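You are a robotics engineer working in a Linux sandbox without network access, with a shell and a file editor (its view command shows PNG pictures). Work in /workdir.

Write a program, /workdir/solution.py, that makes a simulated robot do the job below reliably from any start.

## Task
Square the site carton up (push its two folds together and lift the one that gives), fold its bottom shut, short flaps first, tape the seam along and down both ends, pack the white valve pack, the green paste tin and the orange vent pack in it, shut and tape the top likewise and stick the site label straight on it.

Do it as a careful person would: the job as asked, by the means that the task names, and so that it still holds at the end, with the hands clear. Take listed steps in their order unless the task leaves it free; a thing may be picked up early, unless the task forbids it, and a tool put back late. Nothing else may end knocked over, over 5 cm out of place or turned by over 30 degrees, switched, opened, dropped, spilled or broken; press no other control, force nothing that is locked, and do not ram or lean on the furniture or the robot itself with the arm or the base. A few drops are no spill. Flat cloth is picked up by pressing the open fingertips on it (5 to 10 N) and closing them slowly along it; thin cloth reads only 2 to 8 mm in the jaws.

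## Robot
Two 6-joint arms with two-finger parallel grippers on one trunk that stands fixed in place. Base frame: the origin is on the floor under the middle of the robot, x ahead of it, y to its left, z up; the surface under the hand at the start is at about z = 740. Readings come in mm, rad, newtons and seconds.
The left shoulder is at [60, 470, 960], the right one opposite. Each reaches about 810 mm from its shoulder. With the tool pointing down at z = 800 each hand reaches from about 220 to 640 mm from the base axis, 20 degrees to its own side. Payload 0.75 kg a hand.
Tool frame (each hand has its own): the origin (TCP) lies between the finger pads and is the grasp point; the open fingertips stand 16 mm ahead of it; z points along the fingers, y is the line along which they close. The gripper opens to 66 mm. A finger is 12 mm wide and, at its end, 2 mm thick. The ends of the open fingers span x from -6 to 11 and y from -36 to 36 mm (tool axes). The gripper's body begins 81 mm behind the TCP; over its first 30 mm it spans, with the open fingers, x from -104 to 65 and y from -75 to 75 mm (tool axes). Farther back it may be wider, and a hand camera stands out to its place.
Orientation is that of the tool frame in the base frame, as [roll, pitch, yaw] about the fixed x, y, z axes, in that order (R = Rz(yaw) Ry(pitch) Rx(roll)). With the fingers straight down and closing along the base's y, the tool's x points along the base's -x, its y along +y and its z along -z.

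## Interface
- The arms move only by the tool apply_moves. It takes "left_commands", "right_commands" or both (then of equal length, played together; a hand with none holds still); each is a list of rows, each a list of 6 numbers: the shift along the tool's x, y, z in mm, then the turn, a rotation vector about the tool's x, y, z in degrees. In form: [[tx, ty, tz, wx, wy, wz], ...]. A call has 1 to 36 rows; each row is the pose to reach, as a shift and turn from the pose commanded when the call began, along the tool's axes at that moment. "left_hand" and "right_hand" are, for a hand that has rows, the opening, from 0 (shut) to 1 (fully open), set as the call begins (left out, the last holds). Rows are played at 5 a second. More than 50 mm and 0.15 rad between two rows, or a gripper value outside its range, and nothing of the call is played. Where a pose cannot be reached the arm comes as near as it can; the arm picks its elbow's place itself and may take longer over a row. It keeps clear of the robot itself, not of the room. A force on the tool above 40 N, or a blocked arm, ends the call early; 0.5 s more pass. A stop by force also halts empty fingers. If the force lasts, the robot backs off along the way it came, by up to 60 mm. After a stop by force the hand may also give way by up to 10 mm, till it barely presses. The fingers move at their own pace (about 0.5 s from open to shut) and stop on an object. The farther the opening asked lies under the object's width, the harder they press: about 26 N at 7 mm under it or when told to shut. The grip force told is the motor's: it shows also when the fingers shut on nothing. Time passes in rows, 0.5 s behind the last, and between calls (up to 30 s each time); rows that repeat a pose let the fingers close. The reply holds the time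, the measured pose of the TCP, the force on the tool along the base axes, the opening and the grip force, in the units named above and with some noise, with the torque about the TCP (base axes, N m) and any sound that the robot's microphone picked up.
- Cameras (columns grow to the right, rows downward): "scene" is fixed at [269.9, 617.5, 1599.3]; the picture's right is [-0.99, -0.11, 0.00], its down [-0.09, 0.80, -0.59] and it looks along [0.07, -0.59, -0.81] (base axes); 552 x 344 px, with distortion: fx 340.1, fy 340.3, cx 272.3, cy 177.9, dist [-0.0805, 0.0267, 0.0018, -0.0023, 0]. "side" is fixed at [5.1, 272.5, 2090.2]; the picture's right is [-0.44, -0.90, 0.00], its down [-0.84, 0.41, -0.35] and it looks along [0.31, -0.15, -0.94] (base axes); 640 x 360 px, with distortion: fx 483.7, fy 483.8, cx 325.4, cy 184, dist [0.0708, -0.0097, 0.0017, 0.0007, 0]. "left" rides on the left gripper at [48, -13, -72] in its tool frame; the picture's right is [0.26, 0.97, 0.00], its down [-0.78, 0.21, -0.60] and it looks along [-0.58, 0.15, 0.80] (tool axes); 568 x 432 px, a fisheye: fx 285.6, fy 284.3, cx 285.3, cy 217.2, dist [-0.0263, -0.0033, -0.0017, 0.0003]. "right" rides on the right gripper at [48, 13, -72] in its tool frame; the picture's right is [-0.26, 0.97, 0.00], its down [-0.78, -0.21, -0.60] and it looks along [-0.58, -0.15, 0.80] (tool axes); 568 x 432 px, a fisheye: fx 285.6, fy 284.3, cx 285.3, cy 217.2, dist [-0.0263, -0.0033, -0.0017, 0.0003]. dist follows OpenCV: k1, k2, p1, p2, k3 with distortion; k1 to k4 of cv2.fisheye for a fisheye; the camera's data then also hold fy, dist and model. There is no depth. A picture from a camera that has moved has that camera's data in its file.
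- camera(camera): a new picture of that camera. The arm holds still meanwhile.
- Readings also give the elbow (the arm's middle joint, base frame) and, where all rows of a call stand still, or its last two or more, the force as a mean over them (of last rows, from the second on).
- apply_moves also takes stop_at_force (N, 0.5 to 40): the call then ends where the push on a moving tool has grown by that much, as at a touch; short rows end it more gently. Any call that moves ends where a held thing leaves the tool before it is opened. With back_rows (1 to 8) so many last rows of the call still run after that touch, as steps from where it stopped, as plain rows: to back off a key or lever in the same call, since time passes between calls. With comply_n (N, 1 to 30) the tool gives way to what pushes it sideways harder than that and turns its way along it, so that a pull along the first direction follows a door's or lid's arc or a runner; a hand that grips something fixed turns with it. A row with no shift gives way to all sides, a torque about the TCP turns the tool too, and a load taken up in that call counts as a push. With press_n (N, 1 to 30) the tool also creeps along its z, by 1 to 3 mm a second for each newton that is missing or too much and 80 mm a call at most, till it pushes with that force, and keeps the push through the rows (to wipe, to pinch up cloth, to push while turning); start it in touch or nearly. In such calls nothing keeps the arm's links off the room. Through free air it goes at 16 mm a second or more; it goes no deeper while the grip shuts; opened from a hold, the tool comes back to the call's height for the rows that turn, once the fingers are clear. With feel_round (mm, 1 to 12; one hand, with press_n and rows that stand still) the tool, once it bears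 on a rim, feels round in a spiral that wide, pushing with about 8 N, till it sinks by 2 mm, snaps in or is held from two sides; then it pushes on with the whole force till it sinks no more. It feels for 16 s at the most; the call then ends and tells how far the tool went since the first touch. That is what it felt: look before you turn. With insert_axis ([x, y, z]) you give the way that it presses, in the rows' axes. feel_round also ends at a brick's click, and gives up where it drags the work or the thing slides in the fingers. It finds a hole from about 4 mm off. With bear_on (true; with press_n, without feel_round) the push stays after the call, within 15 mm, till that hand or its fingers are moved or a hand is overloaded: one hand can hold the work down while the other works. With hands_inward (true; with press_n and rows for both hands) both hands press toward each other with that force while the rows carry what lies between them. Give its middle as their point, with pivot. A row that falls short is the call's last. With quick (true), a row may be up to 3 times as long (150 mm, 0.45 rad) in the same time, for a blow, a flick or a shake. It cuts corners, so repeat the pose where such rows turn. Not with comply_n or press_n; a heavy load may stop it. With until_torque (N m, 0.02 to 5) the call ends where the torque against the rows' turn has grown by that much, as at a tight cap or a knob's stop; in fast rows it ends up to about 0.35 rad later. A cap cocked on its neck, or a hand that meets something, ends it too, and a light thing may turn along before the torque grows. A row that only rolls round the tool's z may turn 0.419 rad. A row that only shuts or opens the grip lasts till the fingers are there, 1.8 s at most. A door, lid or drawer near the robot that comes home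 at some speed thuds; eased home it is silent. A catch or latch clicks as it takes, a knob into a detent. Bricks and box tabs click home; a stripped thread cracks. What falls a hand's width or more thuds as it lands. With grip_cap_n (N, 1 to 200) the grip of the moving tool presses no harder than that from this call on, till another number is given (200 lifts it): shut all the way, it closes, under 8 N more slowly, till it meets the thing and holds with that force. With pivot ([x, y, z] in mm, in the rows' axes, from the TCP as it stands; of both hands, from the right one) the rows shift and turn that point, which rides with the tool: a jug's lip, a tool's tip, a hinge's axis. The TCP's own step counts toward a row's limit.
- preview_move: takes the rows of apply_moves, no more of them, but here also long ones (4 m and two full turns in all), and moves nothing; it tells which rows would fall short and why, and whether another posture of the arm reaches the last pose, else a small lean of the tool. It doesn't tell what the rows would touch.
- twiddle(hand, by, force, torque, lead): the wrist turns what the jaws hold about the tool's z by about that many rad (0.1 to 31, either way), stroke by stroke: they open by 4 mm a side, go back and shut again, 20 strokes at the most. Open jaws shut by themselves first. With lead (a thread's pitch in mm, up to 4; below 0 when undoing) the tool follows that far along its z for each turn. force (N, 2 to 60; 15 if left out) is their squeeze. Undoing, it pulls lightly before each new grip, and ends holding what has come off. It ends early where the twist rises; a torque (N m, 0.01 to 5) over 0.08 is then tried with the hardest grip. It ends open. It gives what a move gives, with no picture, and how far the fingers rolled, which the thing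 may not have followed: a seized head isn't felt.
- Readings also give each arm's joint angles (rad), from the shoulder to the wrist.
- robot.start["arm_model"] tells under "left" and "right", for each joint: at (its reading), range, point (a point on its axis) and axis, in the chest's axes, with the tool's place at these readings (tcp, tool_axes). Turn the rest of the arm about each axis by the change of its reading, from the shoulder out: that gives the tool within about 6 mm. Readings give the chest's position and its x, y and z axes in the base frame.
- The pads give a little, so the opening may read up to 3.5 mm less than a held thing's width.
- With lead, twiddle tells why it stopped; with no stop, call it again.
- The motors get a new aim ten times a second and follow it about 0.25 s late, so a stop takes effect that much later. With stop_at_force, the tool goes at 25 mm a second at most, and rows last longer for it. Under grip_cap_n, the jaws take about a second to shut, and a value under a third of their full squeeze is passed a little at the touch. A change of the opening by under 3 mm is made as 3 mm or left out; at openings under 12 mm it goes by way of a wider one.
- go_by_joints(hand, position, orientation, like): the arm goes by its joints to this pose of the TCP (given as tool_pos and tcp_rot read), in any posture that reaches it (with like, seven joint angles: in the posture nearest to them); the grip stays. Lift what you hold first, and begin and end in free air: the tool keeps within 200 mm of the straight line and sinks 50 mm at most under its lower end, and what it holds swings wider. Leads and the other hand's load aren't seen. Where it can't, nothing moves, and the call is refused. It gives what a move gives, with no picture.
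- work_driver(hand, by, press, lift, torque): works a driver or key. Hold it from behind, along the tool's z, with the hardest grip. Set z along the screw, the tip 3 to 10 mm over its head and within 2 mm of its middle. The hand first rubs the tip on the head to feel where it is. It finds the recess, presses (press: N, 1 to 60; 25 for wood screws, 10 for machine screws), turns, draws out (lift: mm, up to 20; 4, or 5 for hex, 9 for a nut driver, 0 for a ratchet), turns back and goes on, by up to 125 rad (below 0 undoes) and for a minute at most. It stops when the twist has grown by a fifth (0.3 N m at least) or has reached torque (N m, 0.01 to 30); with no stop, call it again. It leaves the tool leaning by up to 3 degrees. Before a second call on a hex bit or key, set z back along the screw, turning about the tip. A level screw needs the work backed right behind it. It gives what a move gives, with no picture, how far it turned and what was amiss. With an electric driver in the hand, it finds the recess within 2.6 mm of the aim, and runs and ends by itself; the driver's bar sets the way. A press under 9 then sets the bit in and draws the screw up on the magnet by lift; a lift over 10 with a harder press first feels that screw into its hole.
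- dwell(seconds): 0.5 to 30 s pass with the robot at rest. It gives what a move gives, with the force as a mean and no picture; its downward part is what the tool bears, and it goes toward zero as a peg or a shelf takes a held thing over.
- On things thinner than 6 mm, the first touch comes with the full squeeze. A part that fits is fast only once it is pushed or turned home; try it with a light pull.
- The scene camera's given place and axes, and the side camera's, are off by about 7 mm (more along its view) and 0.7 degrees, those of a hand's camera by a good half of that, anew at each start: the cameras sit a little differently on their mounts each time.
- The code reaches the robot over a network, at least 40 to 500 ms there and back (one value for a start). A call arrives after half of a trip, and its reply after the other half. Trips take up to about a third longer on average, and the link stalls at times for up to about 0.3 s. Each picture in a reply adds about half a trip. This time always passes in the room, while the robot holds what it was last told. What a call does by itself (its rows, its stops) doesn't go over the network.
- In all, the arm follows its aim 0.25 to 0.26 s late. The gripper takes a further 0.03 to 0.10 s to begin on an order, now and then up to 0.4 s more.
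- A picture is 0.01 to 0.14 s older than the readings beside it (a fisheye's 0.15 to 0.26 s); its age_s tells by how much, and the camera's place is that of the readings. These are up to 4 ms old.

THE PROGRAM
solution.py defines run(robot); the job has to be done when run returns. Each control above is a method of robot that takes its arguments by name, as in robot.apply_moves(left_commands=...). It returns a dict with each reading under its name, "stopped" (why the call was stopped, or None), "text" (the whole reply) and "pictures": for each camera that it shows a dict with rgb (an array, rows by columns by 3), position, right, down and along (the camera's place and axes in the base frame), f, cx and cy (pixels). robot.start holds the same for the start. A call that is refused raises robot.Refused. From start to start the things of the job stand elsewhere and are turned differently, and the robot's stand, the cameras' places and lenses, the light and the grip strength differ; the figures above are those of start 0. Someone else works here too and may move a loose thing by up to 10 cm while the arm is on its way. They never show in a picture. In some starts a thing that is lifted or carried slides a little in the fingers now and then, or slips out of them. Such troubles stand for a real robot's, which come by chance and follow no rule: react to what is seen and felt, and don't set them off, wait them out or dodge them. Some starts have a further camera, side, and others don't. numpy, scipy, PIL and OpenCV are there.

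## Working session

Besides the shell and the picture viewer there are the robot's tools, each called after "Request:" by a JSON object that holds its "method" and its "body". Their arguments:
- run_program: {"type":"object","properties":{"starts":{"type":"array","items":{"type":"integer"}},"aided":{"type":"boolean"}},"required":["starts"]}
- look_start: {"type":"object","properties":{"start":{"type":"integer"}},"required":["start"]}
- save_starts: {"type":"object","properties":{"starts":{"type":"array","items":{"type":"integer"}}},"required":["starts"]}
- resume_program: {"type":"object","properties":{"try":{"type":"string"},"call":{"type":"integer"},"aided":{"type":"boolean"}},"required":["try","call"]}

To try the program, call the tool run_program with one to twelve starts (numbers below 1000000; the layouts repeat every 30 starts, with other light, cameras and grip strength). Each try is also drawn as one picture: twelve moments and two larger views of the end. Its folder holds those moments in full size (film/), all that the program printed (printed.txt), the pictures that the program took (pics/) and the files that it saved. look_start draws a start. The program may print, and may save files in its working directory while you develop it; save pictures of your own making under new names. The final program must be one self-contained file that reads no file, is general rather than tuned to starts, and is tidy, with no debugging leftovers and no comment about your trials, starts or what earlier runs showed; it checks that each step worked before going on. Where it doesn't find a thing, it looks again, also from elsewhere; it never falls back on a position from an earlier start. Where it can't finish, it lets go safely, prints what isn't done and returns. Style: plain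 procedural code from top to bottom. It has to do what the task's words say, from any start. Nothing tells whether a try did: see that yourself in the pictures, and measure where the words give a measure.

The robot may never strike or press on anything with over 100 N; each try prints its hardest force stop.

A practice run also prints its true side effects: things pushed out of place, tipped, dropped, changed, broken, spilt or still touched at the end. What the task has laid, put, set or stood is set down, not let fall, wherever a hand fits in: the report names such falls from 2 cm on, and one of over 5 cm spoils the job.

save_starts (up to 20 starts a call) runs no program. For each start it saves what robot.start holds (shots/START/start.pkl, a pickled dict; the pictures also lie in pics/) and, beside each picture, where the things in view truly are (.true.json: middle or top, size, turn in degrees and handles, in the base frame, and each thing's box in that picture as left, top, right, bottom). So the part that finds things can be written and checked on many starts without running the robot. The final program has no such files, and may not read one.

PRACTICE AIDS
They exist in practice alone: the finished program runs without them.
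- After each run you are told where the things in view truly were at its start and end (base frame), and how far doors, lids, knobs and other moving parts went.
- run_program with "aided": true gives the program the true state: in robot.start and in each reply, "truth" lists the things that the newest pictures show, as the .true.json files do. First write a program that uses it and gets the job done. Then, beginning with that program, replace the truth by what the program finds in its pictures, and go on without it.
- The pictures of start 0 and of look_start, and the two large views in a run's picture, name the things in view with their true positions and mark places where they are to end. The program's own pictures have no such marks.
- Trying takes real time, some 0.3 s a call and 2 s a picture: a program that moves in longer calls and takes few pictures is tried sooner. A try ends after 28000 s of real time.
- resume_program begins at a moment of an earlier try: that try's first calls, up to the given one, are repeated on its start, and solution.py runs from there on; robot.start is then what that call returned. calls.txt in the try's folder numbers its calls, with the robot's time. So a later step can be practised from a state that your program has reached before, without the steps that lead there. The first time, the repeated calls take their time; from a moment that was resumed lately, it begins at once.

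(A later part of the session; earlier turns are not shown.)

```bash
cd /workdir && cat src/a_core.py
```

```text
import re

import numpy as np
import cv2
from scipy.optimize import least_squares
from scipy.spatial.transform import Rotation

X, Y, Z = np.eye(3)
BENCH = 740.0
L, R = "left", "right"
SIDE = {L: -1, R: 1}
TIP = np.array([3.0, 0, 16])  # the middle between the fingertips, in the tool frame
S = {}  # what the program knows: readings, calibration, the things on the bench


class Trouble(Exception):
    """A step did not work and cannot be made good."""


# ---------------------------------------------------------------- geometry

def unit(v):
    v = np.asarray(v, float)
    return v / np.linalg.norm(v)


def pose(p, rotation=None):
    T = np.eye(4)
    T[:3, 3] = p
    if rotation is not None:
        T[:3, :3] = rotation
    return T


def inv(T):
    return pose(-T[:3, :3].T @ T[:3, 3], T[:3, :3].T)


def at(T, points):
    return np.asarray(points, float) @ T[:3, :3].T + T[:3, 3]


def turn(degrees):
    return Rotation.from_rotvec(np.radians(np.asarray(degrees, float))).as_matrix()


def angles(rotation):
    return np.degrees(Rotation.from_matrix(rotation).as_rotvec())


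def rot_z(a):
    c, s = np.cos(a), np.sin(a)
    return np.array([[c, -s, 0], [s, c, 0], [0, 0, 1.0]])


def rot_y(a):
    c, s = np.cos(a), np.sin(a)
    return np.array([[c, 0, s], [0, 1.0, 0], [-s, 0, c]])


def sind(a):
    return np.sin(np.radians(a))


def cosd(a):
    return np.cos(np.radians(a))


def wrap(a, period=360.0):
    return (a + period / 2) % period - period / 2


def placed(x, y, yaw, z=BENCH):
    return pose([x, y, z], rot_z(np.radians(yaw)))


def yaw_of(T):
    return np.degrees(np.arctan2(T[1, 0], T[0, 0]))


def axes(z, x=None, y=None):
    """The orientation that points along z, with its x (or y) as near to the given one as can be."""
    z = unit(z)
    if x is None:
        x = np.cross(y, z)
    x = unit(x - z * np.dot(x, z))
    return np.column_stack([x, np.cross(z, x), z])


def spun(degrees):
    return pose(np.zeros(3), turn(degrees))


def shifted(T, d):
    return pose(T[:3, 3] + d, T[:3, :3])


def turned(T, point, degrees):
    return pose(point, turn(degrees)) @ shifted(T, -np.asarray(point, float))


def tip_at(point, rotation):
    """The tool pose that has the fingertips at a point."""
    return pose(np.asarray(point, float) - rotation @ TIP, rotation)


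def gap(A, B):
    """Shift (mm) and turn (degrees) from pose A to pose B, in base axes."""
    return np.r_[B[:3, 3] - A[:3, 3], angles(B[:3, :3] @ A[:3, :3].T)]


def between(A, B, t):
    d = gap(A, B) * t
    return pose(A[:3, 3] + d[:3], turn(d[3:]) @ A[:3, :3])


# ---------------------------------------------------------------- the arms

LOW = np.array([-3.054, -1.815, 0.035, -3.054, 0.0, -3.054])
HIGH = np.array([3.054, 1.2217, 3.1067, 3.054, 2.199, 3.054])
SOFTNESS = np.radians([0.8, 0.165, 0.13, 0.8, 0.48, 0.9])  # per N m
FRICTION = np.radians([0.13, 0.66, 0.42, 0.16, 0.2, 0.17])
PARKED = np.radians([-12.0, -14.0, 98.0, 0.0, 92.0, 0.0])
SHOULDER = {hand: pose([60, -470 * s, 960]) for hand, s in SIDE.items()}


def links(hand, q):
    """Frames of the upper arm, the forearm, the wrist and the tool."""
    s = SIDE[hand]
    upper = S["shoulder"][hand] @ pose(np.zeros(3), rot_z(s * q[0]) @ rot_y(q[1]))
    fore = upper @ pose([60, 0, 300], rot_y(q[2]))
    wrist = fore @ pose([0, 0, 300], rot_z(s * q[3]) @ rot_y(q[4]))
    return upper, fore, wrist, wrist @ pose([0, 0, 200], rot_z(s * q[5]))


def forward(hand, q):
    return links(hand, q)[3]


def inverse(hand, T):
    """Joint angles for a tool pose, with the wrist bent forward; None where the arm is too short."""
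    s, T = SIDE[hand], inv(S["shoulder"][hand]) @ T
    w = T[:3, 3] - 200 * T[:3, 2]
    out, upper = np.hypot(w[0], w[1]), np.hypot(60, 300)
    c = (w @ w - upper ** 2 - 300 ** 2) / (600 * upper)
    if abs(c) > 1:
        return None
    bend, crank = np.arccos(c), np.arctan2(60, 300)
    waist = np.arctan2(w[1], w[0])
    shoulder = np.arctan2(out, w[2]) - np.arctan2(300 * np.sin(bend), upper + 300 * np.cos(bend)) - crank
    M = (rot_z(waist) @ rot_y(shoulder + bend + crank)).T @ T[:3, :3]
    return np.array([s * waist, shoulder, bend + crank, s * np.arctan2(M[1, 2], M[0, 2]),
                     np.arccos(np.clip(M[2, 2], -1, 1)), s * np.arctan2(M[2, 1], -M[2, 0])])


def to_motors(hand, q):
    """The tool pose that the robot itself reckons for some joint readings."""
    return SHOULDER[hand] @ inv(S["shoulder"][hand]) @ forward(hand, q)


def from_motors(hand, T):
    return inverse(hand, S["shoulder"][hand] @ inv(SHOULDER[hand]) @ T)


def leeway(q):
    """Degrees left to the nearest joint limit, the stretched elbow or the stretched wrist."""
    if q is None:
        return -90.0
    return np.degrees(min((q - LOW).min(), (HIGH - q).min(), (q[2] - 0.4) / 2))


def sag(hand, q, push=np.zeros(3)):
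    """How far the joints give under the arm's weight, its load and a push (N) that it exerts."""
    s = SIDE[hand]
    upper, fore, wrist, tool = links(hand, q)
    axis = np.array([s * Z, upper[:3, 1], fore[:3, 1], s * fore[:3, 2], wrist[:3, 1], s * wrist[:3, 2]])
    lever = np.zeros((6, 3))
    lever[:2] += 5.9 * upper[:3, 2] + upper[:3, 0]
    lever[:3] += 3.3 * fore[:3, 2]
    lever += 0.65 * wrist[:3, 2] - 0.1 * tool[:3, 0]
    weight, centre = S["load"][hand]
    origin = np.array([upper[:3, 3]] * 2 + [fore[:3, 3]] + [wrist[:3, 3]] * 3)
    lever += weight * (at(tool, centre) - origin) / 1000
    torque = np.cross(lever, -Z) - np.cross(at(tool, S["point"][hand]) - origin, push) / 1000
    return SOFTNESS * (torque * axis).sum(1)


def read_pose(reply, hand):
    return pose(reply[hand + "_tool_pos"], Rotation.from_euler("xyz", reply[hand + "_tcp_rot"]).as_matrix())


def joints(hand):
    """The true joint angles, from the last reading."""
    return S["read"][hand] + S["offset"][hand]


def tool(hand):
    return forward(hand, joints(hand))


def opening(hand):
    return S["reply"][hand + "_grip_width"]


def force(hand):
    return np.array(S["reply"][hand + "_force"], float)


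def take_readings(reply):
    S["reply"] = {k: v for k, v in reply.items() if k != "pictures"}
    for hand in SIDE:
        told = np.array(reply[hand + "_joint angles"])[[0, 1, 3, 4, 5, 6]]
        fine = from_motors(hand, read_pose(reply, hand))
        S["read"][hand] = fine if fine is not None and np.abs(fine - told).max() < 0.02 else told


def trust_reading(hand):
    """In free air the reading shows where the motors are aimed."""
    q = S["read"][hand]
    S["command"][hand] = to_motors(hand, q - sag(hand, q) + FRICTION * S["drag"][hand])
    S["aim"][hand], S["push"][hand] = joints(hand), np.zeros(3)


def commands(hand, path, push):
    """Motor poses that bring the true tool along a path of joint angles, against sag and friction."""
    out, before, drag = [], S["aim"][hand], S["drag"][hand]
    for q, now in zip(path, np.linspace(S["push"][hand], push, len(path) + 1)[1:]):
        drag = np.clip(drag + (q - before) / 0.002, -1, 1)
        before = q
        out.append((to_motors(hand, q - S["offset"][hand] - sag(hand, q, now) + FRICTION * drag), drag, q, now))
    return out


def play(paths, grip=None, push=None, **options):
    """Play joint paths of equal length, a row a point. Returns why they were stopped, or None.

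    The hands named in push bear on something, with a force that changes steadily to the one given."""
    push = push or {}
    steps = {hand: commands(hand, path, push.get(hand, np.zeros(3))) for hand, path in paths.items()}
    first = {hand: S["command"][hand] for hand in paths}
    rows = {hand: [] for hand in paths}
    for k in range(len(next(iter(steps.values())))):
        hops = [gap(first[hand], steps[hand][k][0]) for hand in paths]
        parts = int(max(max(np.linalg.norm(d[:3]) / 48, np.linalg.norm(d[3:]) / 8.3) for d in hops)) + 1
        for hand in paths:
            T, *rest = steps[hand][k]
            rows[hand] += [(between(first[hand], T, (i + 1) / parts), *rest) for i in range(parts)]
            first[hand] = T
    total = len(rows[hand])
    size = -(-total // -(-total // 36))
    for k in range(0, total, size):
        call = dict(options)
        for hand in paths:
            moves = [inv(S["command"][hand]) @ T for T, *_ in rows[hand][k:k + size]]
            call[hand + "_commands"] = [np.r_[M[:3, 3], angles(M[:3, :3])].round(3).tolist() for M in moves]
            if grip and hand in grip and k == 0:
                call[hand + "_hand"] = float(np.clip(grip[hand] / 66, 0, 1))
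        reply = S["robot"].apply_moves(**call)
        take_readings(reply)
        stopped = reply["stopped"] or ""
        for hand in paths:
            S["command"][hand], S["drag"][hand], S["aim"][hand], S["push"][hand] = rows[hand][k:k + size][-1]
            if stopped or hand not in push:
                trust_reading(hand)
        if "now the measured" in stopped:
            S["command"] = {hand: read_pose(reply, hand) for hand in SIDE}
        if "held thing left" in stopped and all(S["held"][hand] is None for hand in SIDE if f"{hand} hand" in stopped):
            done = min(k + int(re.search(r"row (\d+)", stopped)[1]), total) - 1
            rest = {hand: [q for _, _, q, _ in rows[hand][done:]] if hand in paths
                    else [S["aim"][hand]] * (total - done) for hand in SIDE}
            return play(rest, push={**{h: S["push"][h] for h in SIDE if h not in paths}, **push}, **options)
        if stopped:
            return stopped
    return None


def paced(paths, speed):
    """Resample joint paths of equal length to rows at a tool speed (mm/s), easing in and out."""
    cost = 0
    for hand, path in paths.items():
        tools = [forward(hand, q) for q in path]
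        hops = np.array([gap(a, b) for a, b in zip(tools, tools[1:])])
        cost = np.maximum(cost, np.maximum.reduce([
            np.linalg.norm(hops[:, :3], axis=1), 5.0 * np.linalg.norm(hops[:, 3:], axis=1),
            170 * np.abs(np.diff(path, axis=0)).max(1)]))
    way = np.r_[0, np.cumsum(cost + 1e-6)]
    count = int(way[-1] / (speed / 5)) + 1
    pace = np.minimum(1.0, 0.4 * np.minimum(np.arange(1, count + 3), np.arange(count + 2, 0, -1)))
    if way[-1] < 8:
        pace = np.ones(1)
    marks = np.cumsum(pace) / pace.sum() * way[-1]
    return {hand: np.column_stack([np.interp(marks, way, column) for column in np.array(path).T])
            for hand, path in paths.items()}


def solved(hand, poses):
    path = [inverse(hand, T) for T in poses]
    if any(leeway(q) < 0 for q in path):
        raise Trouble(f"the {hand} arm cannot reach along its way")


def follow(ways, speed=150, **options):
    """Lead the tools through lists of poses of equal length, in straight lines."""
    paths = {}
    for hand, way in ways.items():
        way = [forward(hand, S["aim"][hand])] + list(way)
        parts = max(1, 12 // (len(way) - 1))
        paths[hand] = solved(hand, way[:1] + [between(a, b, (i + 1) / parts)
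                                              for a, b in zip(way, way[1:]) for i in range(parts)])
    return play(paced(paths, speed), **options)


def swing(goals, speed=200, **options):
    """Go to joint angles on a straight line of the joints."""
    return play(paced({hand: np.linspace(S["aim"][hand], q, 16) for hand, q in goals.items()}, speed), **options)


def settle(goals, within=1.5):
    """Take out what the soft joints have left over at poses in free air."""
    for _ in range(3):
        off = {hand: T for hand, T in goals.items() if np.linalg.norm(gap(tool(hand), T)[:3]) > within}
        if not off:
            return
        play({hand: solved(hand, [T]) for hand, T in off.items()})


def bear(push, rows=4):
    """Change the force with which the hands push where they stand."""
    return play({hand: [S["aim"][hand]] * rows for hand in push}, push=push)


def set_grip(hand, width, rows=3, **options):
    """Work the fingers while the arm stands still."""
    reply = S["robot"].apply_moves(**{hand + "_commands": [[0.0] * 6] * rows,
                                      hand + "_hand": float(np.clip(width / 66, 0, 1))}, **options)
    take_readings(reply)
    return opening(hand)


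def begin(robot):
    S.update(robot=robot, read={}, command={}, aim={}, push={}, mount={}, told_mount={}, fixed={}, room={},
             white={}, shoulder=dict(SHOULDER), held={hand: None for hand in SIDE})
    for name in ("offset", "drag"):
        S[name] = {hand: np.zeros(6) for hand in SIDE}
    S["load"] = {hand: (0.0, np.zeros(3)) for hand in SIDE}
    S["point"] = {hand: TIP for hand in SIDE}
    take_readings(robot.start)
    for hand in SIDE:
        S["mount"][hand] = S["told_mount"][hand] = (
            inv(read_pose(robot.start, hand)) @ told_place(robot.start["pictures"][hand]))
        trust_reading(hand)


# ---------------------------------------------------------------- the cameras

def told_place(picture):
    u, _, v = np.linalg.svd(np.column_stack([picture["right"], picture["down"], picture["along"]]))
    return pose(picture["position"], u @ v)


def place_of(view):
    """Where the camera of a picture truly was."""
    name = view["name"]
    if name in SIDE:
        return forward(name, view["read"] + S["offset"][name]) @ S["mount"][name]
    return S["fixed"].get(name, told_place(view))


def look(name):
    """A new picture, with its camera's true place."""
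    if name in SIDE:
        take_readings(S["robot"].dwell(seconds=0.5))
    view = dict(S["robot"].camera(camera=name)["pictures"][name], name=name)
    if name in SIDE:
        q = from_motors(name, told_place(view) @ inv(S["told_mount"][name]))
        view["read"] = q if q is not None and np.abs(q - S["read"][name]).max() < 0.03 else S["read"][name]
    view["place"] = place_of(view)
    view["arms"] = np.vstack([arm_balls(hand, joints(hand), laden=False) for hand in SIDE])
    return view


def project(view, points):
    """Pixels of points in the base frame."""
    points = np.asarray(points, float)
    x, y, z = at(inv(view["place"]), points.reshape(-1, 3)).T
    k = view["dist"]
    if view["model"] == "fisheye":
        r = np.hypot(x, y) + 1e-9
        t = np.arctan2(r, z)
        t2 = np.minimum(t * t, 2.5)
        g = t * (1 + t2 * (k[0] + t2 * (k[1] + t2 * (k[2] + t2 * k[3])))) / r
        u, v = x * g, y * g
    else:
        x, y = x / np.maximum(z, 1.0), y / np.maximum(z, 1.0)
        r2 = np.minimum(x * x + y * y, 1.5)
        g = 1 + r2 * (k[0] + r2 * (k[1] + r2 * k[4]))
        u = x * g + 2 * k[2] * x * y + k[3] * (r2 + 2 * x * x)
        v = y * g + 2 * k[3] * x * y + k[2] * (r2 + 2 * y * y)
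    pixels = np.stack([u * view["f"] + view["cx"], v * view["fy"] + view["cy"]], -1)
    return pixels.reshape(points.shape[:-1] + (2,))


def in_picture(view, pixels, rim=4):
    rows, columns = view["rgb"].shape[:2]
    u, v = pixels[..., 0], pixels[..., 1]
    inside = (u > rim) & (v > rim) & (u < columns - 1 - rim) & (v < rows - 1 - rim)
    if view["model"] == "fisheye":
        inside &= np.hypot(u - view["cx"], v - view["cy"]) < 0.98 * view["f"] - rim
    return inside


def grid(corner, right, down, columns, rows):
    return (np.asarray(corner, float) + np.arange(columns)[None, :, None] * np.asarray(right, float)
            + np.arange(rows)[:, None, None] * np.asarray(down, float))


def sampled(view, points, image=None):
    """What a picture shows at an array (rows, columns, 3) of points, and which of them are in it."""
    pixels = project(view, points).astype(np.float32)
    image = view["rgb"] if image is None else image
    return cv2.remap(image, pixels[..., 0], pixels[..., 1], cv2.INTER_LINEAR), in_picture(view, pixels)


# ---------------------------------------------------------------- calibration

SURVEY = np.radians([[-26, 10, 110, 61, 65, 99], [53, 7, 100, 4, 60, 83], [34, 29, 74, 34, 82, 42],
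                     [47, 46, 59, -35, 83, -120], [66, 25, 86, -48, 99, -111], [36, -32, 154, -66, 50, -48],
                     [-57, -23, 141, 54, 66, 8]])


def bench_marks(view):
    """Marks in the grain of the bench: their places on it, their looks and their rays in the camera."""
    eye = view["place"][:3, 3]
    points = grid([230, eye[1] - 450, BENCH], X, Y, 620, 900)
    flat, inside = sampled(view, points)
    inside &= np.linalg.norm(points - eye, axis=2) < 1.9 * (eye[2] - BENCH)
    grey = cv2.GaussianBlur(cv2.cvtColor(flat, cv2.COLOR_RGB2GRAY), (0, 0), 0.8)
    sift = cv2.SIFT_create(contrastThreshold=0.008, edgeThreshold=8)
    found = sift.detect(grey, cv2.erode(inside.astype(np.uint8), np.ones((9, 9))))
    found = sorted({k.pt: k for k in found}.values(), key=lambda k: -k.response)[:1500]
    if len(found) < 12:
        return None
    for k in found:
        k.angle = 0
    found, looks = sift.compute(grey, found)
    places = points[0, 0] + np.array([[*k.pt, 0] for k in found])
    return places, looks, at(inv(view["place"]), places)


def shared_marks(a, b, reach):
    """Rays to the marks that two pictures have in common."""
    unlike = (a[1] ** 2).sum(1)[:, None] + (b[1] ** 2).sum(1) - 2 * a[1] @ b[1].T
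    unlike[np.hypot(a[0][:, :1] - b[0][:, 0], a[0][:, 1:2] - b[0][:, 1]) > reach] = 1e9
    partner, best = unlike.argmin(1), np.partition(unlike, 1, axis=1)
    i = np.flatnonzero((best[:, 0] < 0.7 * best[:, 1]) & (best[:, 0] < 260 ** 2)
                       & (unlike.argmin(0)[partner] == np.arange(len(partner))))
    if len(i) < 12:
        return None
    _, fits = cv2.findHomography(a[0][i, :2], b[0][partner[i], :2], cv2.RANSAC, 1.5)
    if fits is None or fits.sum() < 12:
        return None
    i = i[fits.ravel() > 0]
    return a[2][i], b[2][partner[i]]


def calibrate(views):
    """Find the errors of joints, hand cameras and shoulders that make all pictures of the bench agree."""
    spread = np.tile([1, 0.7, 0.5, 2, 1.5, 2.5, 4, 4, 4, 0.35, 0.35, 0.35, 2, 2.5, 2, 0.3, 0.5, 0.01], 2)

    def adopt(errors):
        for hand, e in zip(SIDE, errors.reshape(2, -1)):
            S["offset"][hand] = np.radians(e[:6])
            S["mount"][hand] = shifted(spun(e[9:12]) @ S["told_mount"][hand], e[6:9])
            S["shoulder"][hand] = SHOULDER[hand] @ pose(e[12:15], turn(e[15:]))
        for view in views:
            view["place"] = place_of(view)

    def mismatch(errors):
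        adopt(errors)
        places = np.array([view["place"] for view in views])
        hits, ranges = [], 0
        for index, ray in ((first, rays_a), (second, rays_b)):
            way = np.einsum("nij,nj->ni", places[index, :3, :3], ray)
            way *= ((BENCH - places[index, 2, 3]) / way[:, 2])[:, None]
            hits.append(places[index, :2, 3] + way[:, :2])
            ranges = ranges + np.linalg.norm(way, axis=1)
        return (hits[0] - hits[1]) * (600 / ranges)[:, None]

    errors = np.zeros(36)
    for reach, scales in ((110, (30, 10, 4, 2, 1)), (6, (1, 0.7, 0.7))):
        marks = [bench_marks(view) for view in views]
        pairs = [(i, j, shared_marks(marks[i], marks[j], reach))
                 for i in range(len(views)) for j in range(i) if marks[i] and marks[j]]
        pairs = [p for p in pairs if p[2]]
        if sum(views[i]["name"] != views[j]["name"] for i, j, _ in pairs) < 2 or len(pairs) < len(views):
            return False
        first, second = (np.concatenate([[p[k]] * len(p[2][0]) for p in pairs]) for k in (0, 1))
        rays_a, rays_b = (np.vstack([p[2][k] for p in pairs]) for k in (0, 1))
        share = np.concatenate([[min(1.0, 30 / len(p[2][0]))] * len(p[2][0]) for p in pairs])
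        for scale in scales:
            for _ in range(2):
                miss = mismatch(errors)
                weight = np.repeat(share / (scale ** 2 + (miss ** 2).sum(1)), 2)
                slope = np.column_stack([(mismatch(errors + d) - miss).ravel() * 1e3 for d in np.eye(36) / 1e3])
                errors = errors - np.linalg.solve(slope.T @ (slope * weight[:, None]) + np.diag(spread ** -2.0),
                                                  slope.T @ (miss.ravel() * weight) + errors / spread ** 2)
        left_over = np.median(np.linalg.norm(mismatch(errors), axis=1))
    for hand in SIDE:
        S["aim"][hand] = joints(hand)
    S["fit"] = (len(pairs), len(first), left_over, errors)
    return left_over < 1.5


def survey():
    """Look the bench over with both hand cameras and calibrate the arms on what they saw."""
    views = []
    swing({hand: PARKED for hand in SIDE})
    for extra in (0.0, 0.12):
        for hand in SIDE:
            for q in SURVEY:
                swing({hand: q - [extra, 0, extra / 2, 0, 0, 2 * extra]})
                views.append(look(hand))
            swing({hand: PARKED})
        if calibrate(views):
            return views
    raise Trouble("the arms could not be calibrated on the bench")
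```

```bash
cd /workdir && cat src/b_room.py src/c_carton.py src/d_sight.py
```

```text
# ---------------------------------------------------------------- keeping clear

def lattice(xs, ys, zs, radius):
    return np.array([[x, y, z, radius] for x in xs for y in ys for z in zs], float)


FINGER = np.vstack([lattice(np.array([-1, 0, 1]) * wide + (z + 64) / 24, [r, thick - r], [z], r)
                    for z, wide, thick, r in ((14, 4, 2, 1), (4, 6, 6, 2), (-8, 9, 10, 3), (-20, 11, 14, 4),
                                              (-34, 14, 21, 5), (-48, 18, 26, 6), (-64, 18, 26, 6))])
HAND = np.vstack([lattice([-11, 11], np.linspace(-64, 64, 9), [-86], 11),
                  lattice([30, 52], [-22, 0, 22], [-80], 14),
                  lattice([-46, -65, -84, -103], [-11, 11], [-107, -125], 11),
                  lattice([0], [0], np.linspace(-125, -205, 5), 38)])


def grip_balls(width):
    """The gripper as balls (x, y, z, radius) in the tool frame."""
    finger = FINGER + [0, width / 2, 0, 0]
    return np.vstack([finger, finger * [1, -1, 1, 1], HAND])


def moved(T, balls):
    return np.column_stack([at(T, balls[:, :3]), balls[:, 3]])


def arm_balls(hand, q, width=None, laden=True):
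    upper, fore, _, T = links(hand, q)
    held = [moved(T, S["held"][hand])] if laden and S["held"][hand] is not None else []
    return np.vstack([moved(T, grip_balls(opening(hand) if width is None else width)),
                      moved(fore, lattice([0], [0], np.linspace(0, 280, 8), 38)),
                      moved(upper, lattice([0], [0], [180, 240, 290], 45))] + held)


def block(T, size, centre=(0, 0, 0)):
    return inv(T @ pose(centre)), np.asarray(size, float) / 2


def room(skip=()):
    return [b for name, blocks in S["room"].items() if name not in skip for b in blocks]


def distance(balls, blocks):
    """The least distance between some balls and some blocks."""
    if not blocks:
        return 999.0
    back, half = np.array([b[0] for b in blocks]), np.array([b[1] for b in blocks])
    d = np.abs(balls[:, :3] @ back[:, :3, :3].transpose(0, 2, 1) + back[:, None, :3, 3]) - half[:, None]
    return (np.linalg.norm(np.maximum(d, 0), axis=2) + np.minimum(d.max(2), 0) - balls[:, 3]).min()


def apart(a, b):
    a, b = a[a[:, 3] > 4.5], b[b[:, 3] > 4.5]
    d2 = (a[:, :3] ** 2).sum(1)[:, None] + (b[:, :3] ** 2).sum(1) - 2 * a[:, :3] @ b[:, :3].T
    return (np.sqrt(np.maximum(d2, 0)) - a[:, 3:] - b[:, 3]).min()


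def other(hand):
    return "left" if hand == "right" else "right"


def ease(q):
    """Degrees to the nearest joint limit or stretched joint, where the wrist's counts as well."""
    return leeway(q) if q is None else min(leeway(q), np.degrees(q[4]) - 8)


def margin(hand, poses, skip=(), width=None, laden=True):
    """How well an arm can take a run of poses: the least of its clearance (mm) and three times its ease."""
    path = [inverse(hand, T) for T in poses]
    least = 3 * min(ease(q) for q in path)
    if least < 0:
        return least - 50
    if len(path) > 1 and np.abs(np.diff(path, axis=0)).max() > 1.7:
        return -50.0
    blocks = room(skip)
    return min(least, *(distance(arm_balls(hand, q, width, laden), blocks) for q in path))


def route(hand, goal, skip=(), keep=25.0):
    """Corners of a way in joint angles that keeps clear of the room and the other arm."""
    start, blocks, partner = S["aim"][hand], room(skip), arm_balls(other(hand), S["aim"][other(hand)])

    def free(q):
        balls = arm_balls(hand, q)
        return min(distance(balls, blocks), apart(balls, partner) - 10)

    ends = [(q, free(q) - 2) for q in (start, goal)]

    def passable(a, b):
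        count = int(np.abs(b - a) @ [600, 600, 500, 250, 300, 150] / 25) + 2
        way = np.linspace(a, b, count)
        for q in way[np.argsort(np.arange(count) * 0.618 % 1)]:
            if free(q) < min(keep, *(there + 40 * np.abs(q - end).max() for end, there in ends)):
                return False
        return True

    if passable(start, goal):
        return [start, goal]
    chance = np.random.default_rng(0)
    trees = [[[start]], [[goal]]]
    for k in range(900):
        mine, theirs = trees[k % 2], trees[1 - k % 2]
        way = mine[chance.integers(len(mine))]
        lift = np.array([0, -0.5, -0.2, 0, 0, 0]) * chance.random()
        q = way[-1] + (theirs[0][0] - way[-1]) * chance.random() * 0.5 + lift + chance.normal(0, 0.08 + k / 2500, 6)
        if ease(q) < 2 or not passable(way[-1], q):
            continue
        mine.append(way + [q])
        for rest in sorted(theirs, key=lambda w: np.abs(w[-1] - q).sum())[:2]:
            if passable(q, rest[-1]):
                corners = mine[-1] + rest[::-1] if k % 2 == 0 else rest + mine[-1][::-1]
                short = [0]
                while short[-1] < len(corners) - 1:
                    i = short[-1]
                    short.append(next(j for j in range(len(corners) - 1, i, -1)
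                                      if j == i + 1 or passable(corners[i], corners[j])))
                return [corners[i] for i in short]
    raise Trouble(f"no clear way was found for the {hand} arm")


def travel(hand, goal, skip=(), speed=200, **options):
    """Take an arm through free air to a tool pose or to joint angles."""
    corners = route(hand, solved(hand, [goal])[0] if goal.shape == (4, 4) else goal, skip)
    for k, q in enumerate(corners[1:]):
        stopped = swing({hand: q}, speed, **options)
        if stopped:
            raise Trouble(f"the {hand} arm was stopped on its way: {stopped}")


def backed(T, by):
    return T @ pose([0, 0, -by])


def furnish(edge):
    """The fixed things: the bench from its front edge on, and the robot's own stand."""
    S["room"]["bench"] = [block(pose([edge + 400, 0, BENCH - 100]), [800, 2400, 200])]
    S["room"]["stand"] = [block(pose([-10, 0, 735]), [400, 1300, 200])]


# ---------------------------------------------------------------- the carton's shape

LENGTH, WIDTH, HEIGHT, BOARD, FLAP = 227.0, 157.0, 105.5, 3.5, 76.0
STILTS = 51.0 + FLAP  # height of the carton's middle when it stands on straight flaps


def hinge(K, side, end=1):
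    """Frame of a flap's crease: x along it, y inward, z along the straight flap.

    K is the carton's middle, with x along its length and z toward the end that is worked on.
    Sides 0 and 2 (along +x and -x) are the short ones."""
    out = rot_z(side * np.pi / 2) @ X
    reach, rise = ((LENGTH - BOARD) / 2, 47.0) if side % 2 == 0 else ((WIDTH - BOARD) / 2, 51.0)
    return K @ pose(out * reach + end * rise * Z, axes(end * Z, y=-out))


def flap(K, side, angle, end=1):
    """Frame of a flap that is folded inward by an angle."""
    return hinge(K, side, end) @ pose(np.zeros(3), turn(-angle * X))


def carton_blocks(K, upper=(0, 0, 0, 0), lower=(0, 0, 0, 0)):
    blocks = []
    for side in range(4):
        span = (WIDTH if side % 2 == 0 else LENGTH) - 2 * BOARD
        blocks.append(block(hinge(K, side), [span, BOARD, 100], [0, 0, -49]))
        blocks += [block(flap(K, side, folds[side], end), [span - 4, BOARD, FLAP], [0, 0, FLAP / 2])
                   for end, folds in ((1, upper), (-1, lower))]
    return blocks


# ---------------------------------------------------------------- fitting shapes to pictures

# Ranges of warmth, redness and lightness, each against the bench's own colour.
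COLOURS = {"card": ([0.12, -0.25, -1.7], [1.2, 0.13, 0.6]), "tape": ([0.42, -0.4, -1.5], [1.5, -0.02, 0.8]),
           "orange": ([0.4, -0.12, -1.5], [1.6, 0.4, 0.6]), "green": ([-0.45, -1.5, -1.5], [0.2, -0.25, 0.8]),
           "blue": ([-1.5, -0.3, -1.5], [-0.3, 0.3, 0.6]), "white": ([-0.3, -0.1, 0.2], [-0.03, 0.15, 2.0]),
           "pale": ([-1.2, -0.15, -0.55], [-0.06, 0.2, 2.0]), "slate": ([-0.35, -0.1, -1.8], [-0.07, 0.15, -0.15]),
           "dark": ([-0.4, -0.25, -4.0], [0.3, 0.25, -0.7])}


def tones(view):
    if "tones" not in view:
        logs = np.log((view["rgb"].astype(np.float32) + 4) / (S["white"][view["name"]] + 4))
        view["tones"] = (logs @ np.array([[0.64, 0.77, 0], [0.13, -1.41, 1], [-0.77, 0.64, 0]])).astype(np.float32)
    return view["tones"]


def likeness(shades, colour):
    low, high = COLOURS[colour]
    return np.clip(np.minimum(shades - low, high - shades) / [0.08, 0.08, 0.2] + 0.5, 0, 1).prod(-1)


def balance(views):
    """Take each camera's colour of the bench as its neutral."""
    points = grid([360, -600, BENCH], 12 * X, 12 * Y, 25, 78)
    for name in {view["name"] for view in views}:
        seen = np.vstack([shades[inside] for view in views if view["name"] == name
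                          for shades, inside in [sampled(view, points)]]).astype(np.float32)
        seen = seen[(seen.min(1) > 60) & (seen.max(1) < 1.45 * seen.min(1))]
        S["white"][name] = np.median(seen, 0)


def uncovered(view):
    """The pixels that show neither of the arms."""
    if "clear" not in view:
        clear = np.ones(view["rgb"].shape[:2], np.uint8)
        balls = view["arms"]
        near = at(inv(view["place"]), balls[:, :3])
        far = np.linalg.norm(near, axis=1)
        shown = (near[:, 2] > 0.3 * far) & (far > 1.3 * balls[:, 3] + 12)
        sizes = view["f"] * (balls[:, 3] + 3.5) / (far if view["model"] == "fisheye" else near[:, 2] + 1e-6) + 2
        for (u, v), size in zip(project(view, balls[shown, :3]), sizes[shown]):
            cv2.circle(clear, (int(u), int(v)), int(size), 0, -1)
        if view["name"] in SIDE:
            clear = cv2.morphologyEx(clear, cv2.MORPH_OPEN, np.ones((25, 25)))
        view["clear"] = clear
    return view["clear"]


def part(T, size, colour, centre=(0, 0, 0), corners=4):
    """A box, or with more corners a cylinder about z: its frame, its outline, its half size and its colour."""
    a = (np.arange(corners) + 0.5) * 360 / corners
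    ring = np.column_stack([cosd(a), sind(a)]) * (np.sqrt(2) if corners == 4 else 1.01)
    return T @ pose(centre), ring * np.array(size[:2]) / 2, np.array(size, float) / 2, colour


def as_blocks(parts):
    return [(inv(T), half) for T, _, half, _ in parts]


def first_hits(eye, points, blocks):
    """For each block and point: at what share of the way from the eye to the point its ray meets the block."""
    back, half = np.array([b[0] for b in blocks]), np.array([b[1] for b in blocks])[:, None]
    start = (back[:, :3, :3] @ eye + back[:, :3, 3])[:, None]
    way = (points - eye) @ back[:, :3, :3].transpose(0, 2, 1) + 1e-9
    a, b = (-half - start) / way, (half - start) / way
    enter, leave = np.minimum(a, b).max(2), np.maximum(a, b).min(2)
    return np.where((enter < leave) & (enter > 0), enter, np.inf)


def rim_points(parts, eye, spacing):
    """Points along the parts' rims as the eye sees them: part numbers, places and directions in each part."""
    out = []
    for k, (T, ring, half, _) in enumerate(parts):
        e = at(inv(T), eye)
        along = np.roll(ring, -1, 0) - ring
        facing = along[:, 1] * (e[0] - ring[:, 0]) > along[:, 0] * (e[1] - ring[:, 1])
        rims = [(np.r_[ring[i], z], np.r_[along[i], 0]) for z in (-half[2], half[2])
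                for i in np.flatnonzero(facing != ((e[2] - z) * z > 0))]
        rims += [(np.r_[ring[i], -half[2]], 2 * half[2] * Z) for i in np.flatnonzero(facing != np.roll(facing, 1))]
        for start, way in rims:
            count = round(np.linalg.norm(way) / spacing + 0.2)
            out += [(k, *(start + way * (i + 0.5) / count), *way) for i in range(count)]
    out = np.array(out).reshape(-1, 7)
    return out[:, 0].astype(int), out[:, 1:4], out[:, 4:]


def carried(parts, index, local):
    frames = np.array([p[0] for p in parts])[index]
    return np.einsum("nij,nj->ni", frames[:, :3, :3], local) + frames[:, :3, 3]


def rim_profiles(parts, view, others, reach, spacing):
    """How much like a rim the picture looks at each step across the visible rims of some parts."""
    eye = view["place"][:3, 3]
    index, local, along = rim_points(parts, eye, spacing)
    points = carried(parts, index, local)
    outward = np.cross(carried(parts, index, local + along) - points, points - eye)
    outward /= np.linalg.norm(outward, axis=1)[:, None] + 1e-9
    outward *= np.sign((outward * (points - carried(parts, index, 0 * local))).sum(1))[:, None]
    hits = first_hits(eye, points + 3 * outward, as_blocks(parts) + others)
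    hits[index, np.arange(len(index))] = np.inf
    pixels = project(view, points)
    keep = (hits.min(0) > 1.004) & in_picture(view, pixels, reach + 3) & (points[:, 2] > BENCH - 3)
    if not keep.any():
        return None
    index, local, pixels, hits = index[keep], local[keep], pixels[keep], hits[:len(parts), keep]
    run = project(view, carried(parts, index, local + 0.01 * along[keep])) - pixels
    run /= np.linalg.norm(run, axis=1)[:, None] + 1e-9
    normal = run[:, ::-1] * [1, -1]
    normal *= np.sign((normal * (project(view, (points + outward)[keep]) - pixels)).sum(1))[:, None]
    line = pixels[:, None] + np.arange(-reach - 2.5, reach + 3)[None, :, None] * normal[:, None]
    shades = sum(cv2.remap(tones(view), *(line + side * run[:, None]).astype(np.float32).transpose(2, 0, 1),
                           cv2.INTER_LINEAR) for side in (-1.5, -0.5, 0.5, 1.5)) / 4
    clear = cv2.remap(uncovered(view), *line.astype(np.float32).transpose(2, 0, 1), cv2.INTER_NEAREST)
    colours = np.array([p[3] for p in parts])
    like = np.zeros(clear.shape)
    for colour in set(colours[index]):
        like[colours[index] == colour] = likeness(shades[colours[index] == colour], colour)
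    step = np.linalg.norm((shades[:, 3:-2] - shades[:, 2:-3] + 0.5 * (shades[:, 4:-1] - shades[:, 1:-4])) * [2, 2, 1], axis=2)
    inner, outer = (like[:, :-5] + like[:, 1:-4]) / 2, (like[:, 4:-1] + like[:, 5:]) / 2
    free = ~(np.isfinite(hits) & (colours[:, None] == colours[index])).any(0)
    gate = np.where(free[:, None], 0.15 + 0.15 * inner + 0.7 * np.maximum(inner - outer, 0), 0.5 * inner)
    seen = (clear[:, :-5] & clear[:, 5:]) > 0
    shown = seen[:, reach]
    return dict(index=index[shown], local=local[shown], pixels=pixels[shown], normal=normal[shown], free=free[shown],
                step=step[shown], score=(gate * step / (step + 0.15) * seen)[shown])


def fit(shape, guess, spread, views, skip=(), doubt=15.0, spacing=12.0):
    """Adjust the numbers of a shape till its rims lie on those in the pictures.

    Returns the numbers, the share of the outline that was found, and how far each number may be off."""
    guess, spread = np.array(guess, float), np.array(spread, float)
    numbers, others, found, sure = guess.copy(), room(("bench", "stand", *skip)), 0.0, np.diag(spread ** -2.0)
    for span in [d for d in (doubt, doubt, doubt / 2, doubt / 4) if d > 4] + [3.0, 3.0]:
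        parts, rows = shape(numbers), []
        nudged = [shape(numbers + d) for d in np.eye(len(numbers)) * 0.05]
        for view in views:
            scale = view["f"] / np.linalg.norm(parts[0][0][:3, 3] - view["place"][:3, 3])
            reach = int(np.clip(span * scale, 3, 30))
            rim = rim_profiles(parts, view, others, reach, spacing)
            if not rim or not len(rim["index"]):
                continue
            n, step = np.arange(len(rim["index"])), rim["step"]
            peak = (step >= np.roll(step, 1, 1)) & (step >= np.roll(step, -1, 1))
            peak[:, [0, -1]] = False
            score = rim["score"] * peak * np.exp(-0.5 * np.linspace(-1, 1, 2 * reach + 1) ** 2)
            best = np.clip(score.argmax(1), 1, 2 * reach - 1)
            a, b, c = (step[n, best + i] for i in (-1, 0, 1))
            miss = best - reach + np.clip(0.5 * (a - c) / (a - 2 * b + c - 1e-9), -0.5, 0.5)
            slope = [((project(view, carried(p, rim["index"], rim["local"])) - rim["pixels"]) * rim["normal"]).sum(1) * 20
                     for p in nudged]
            noise = np.hypot(0.6, 0.8 * scale)
            rows.append(np.column_stack([miss / noise, score[n, best], rim["free"], np.full(len(n), reach / noise / 3),
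                                         np.array(slope).T / noise]))
        if not rows:
            return numbers, 0.0, spread
        rows = np.vstack(rows)
        miss, strength, free, wide, slope = *rows[:, :4].T, rows[:, 4:]
        change = np.zeros(len(numbers))
        for tighten in (3, 2, 1, 1, 1):
            weight = 0.3 * strength / (1 + ((miss - slope @ change) / (tighten * wide)) ** 2) ** 2
            sure = slope.T @ (slope * weight[:, None]) + np.diag(spread ** -2.0)
            change = np.linalg.solve(sure, slope.T @ (miss * weight) + (guess - numbers) / spread ** 2)
        numbers = numbers + change
        found = (free * (strength > 0.25) * (np.abs(miss - slope @ change) < 2)).sum() / (free.sum() + 3)
    return numbers, found, np.sqrt(np.diag(np.linalg.inv(sure)))
```

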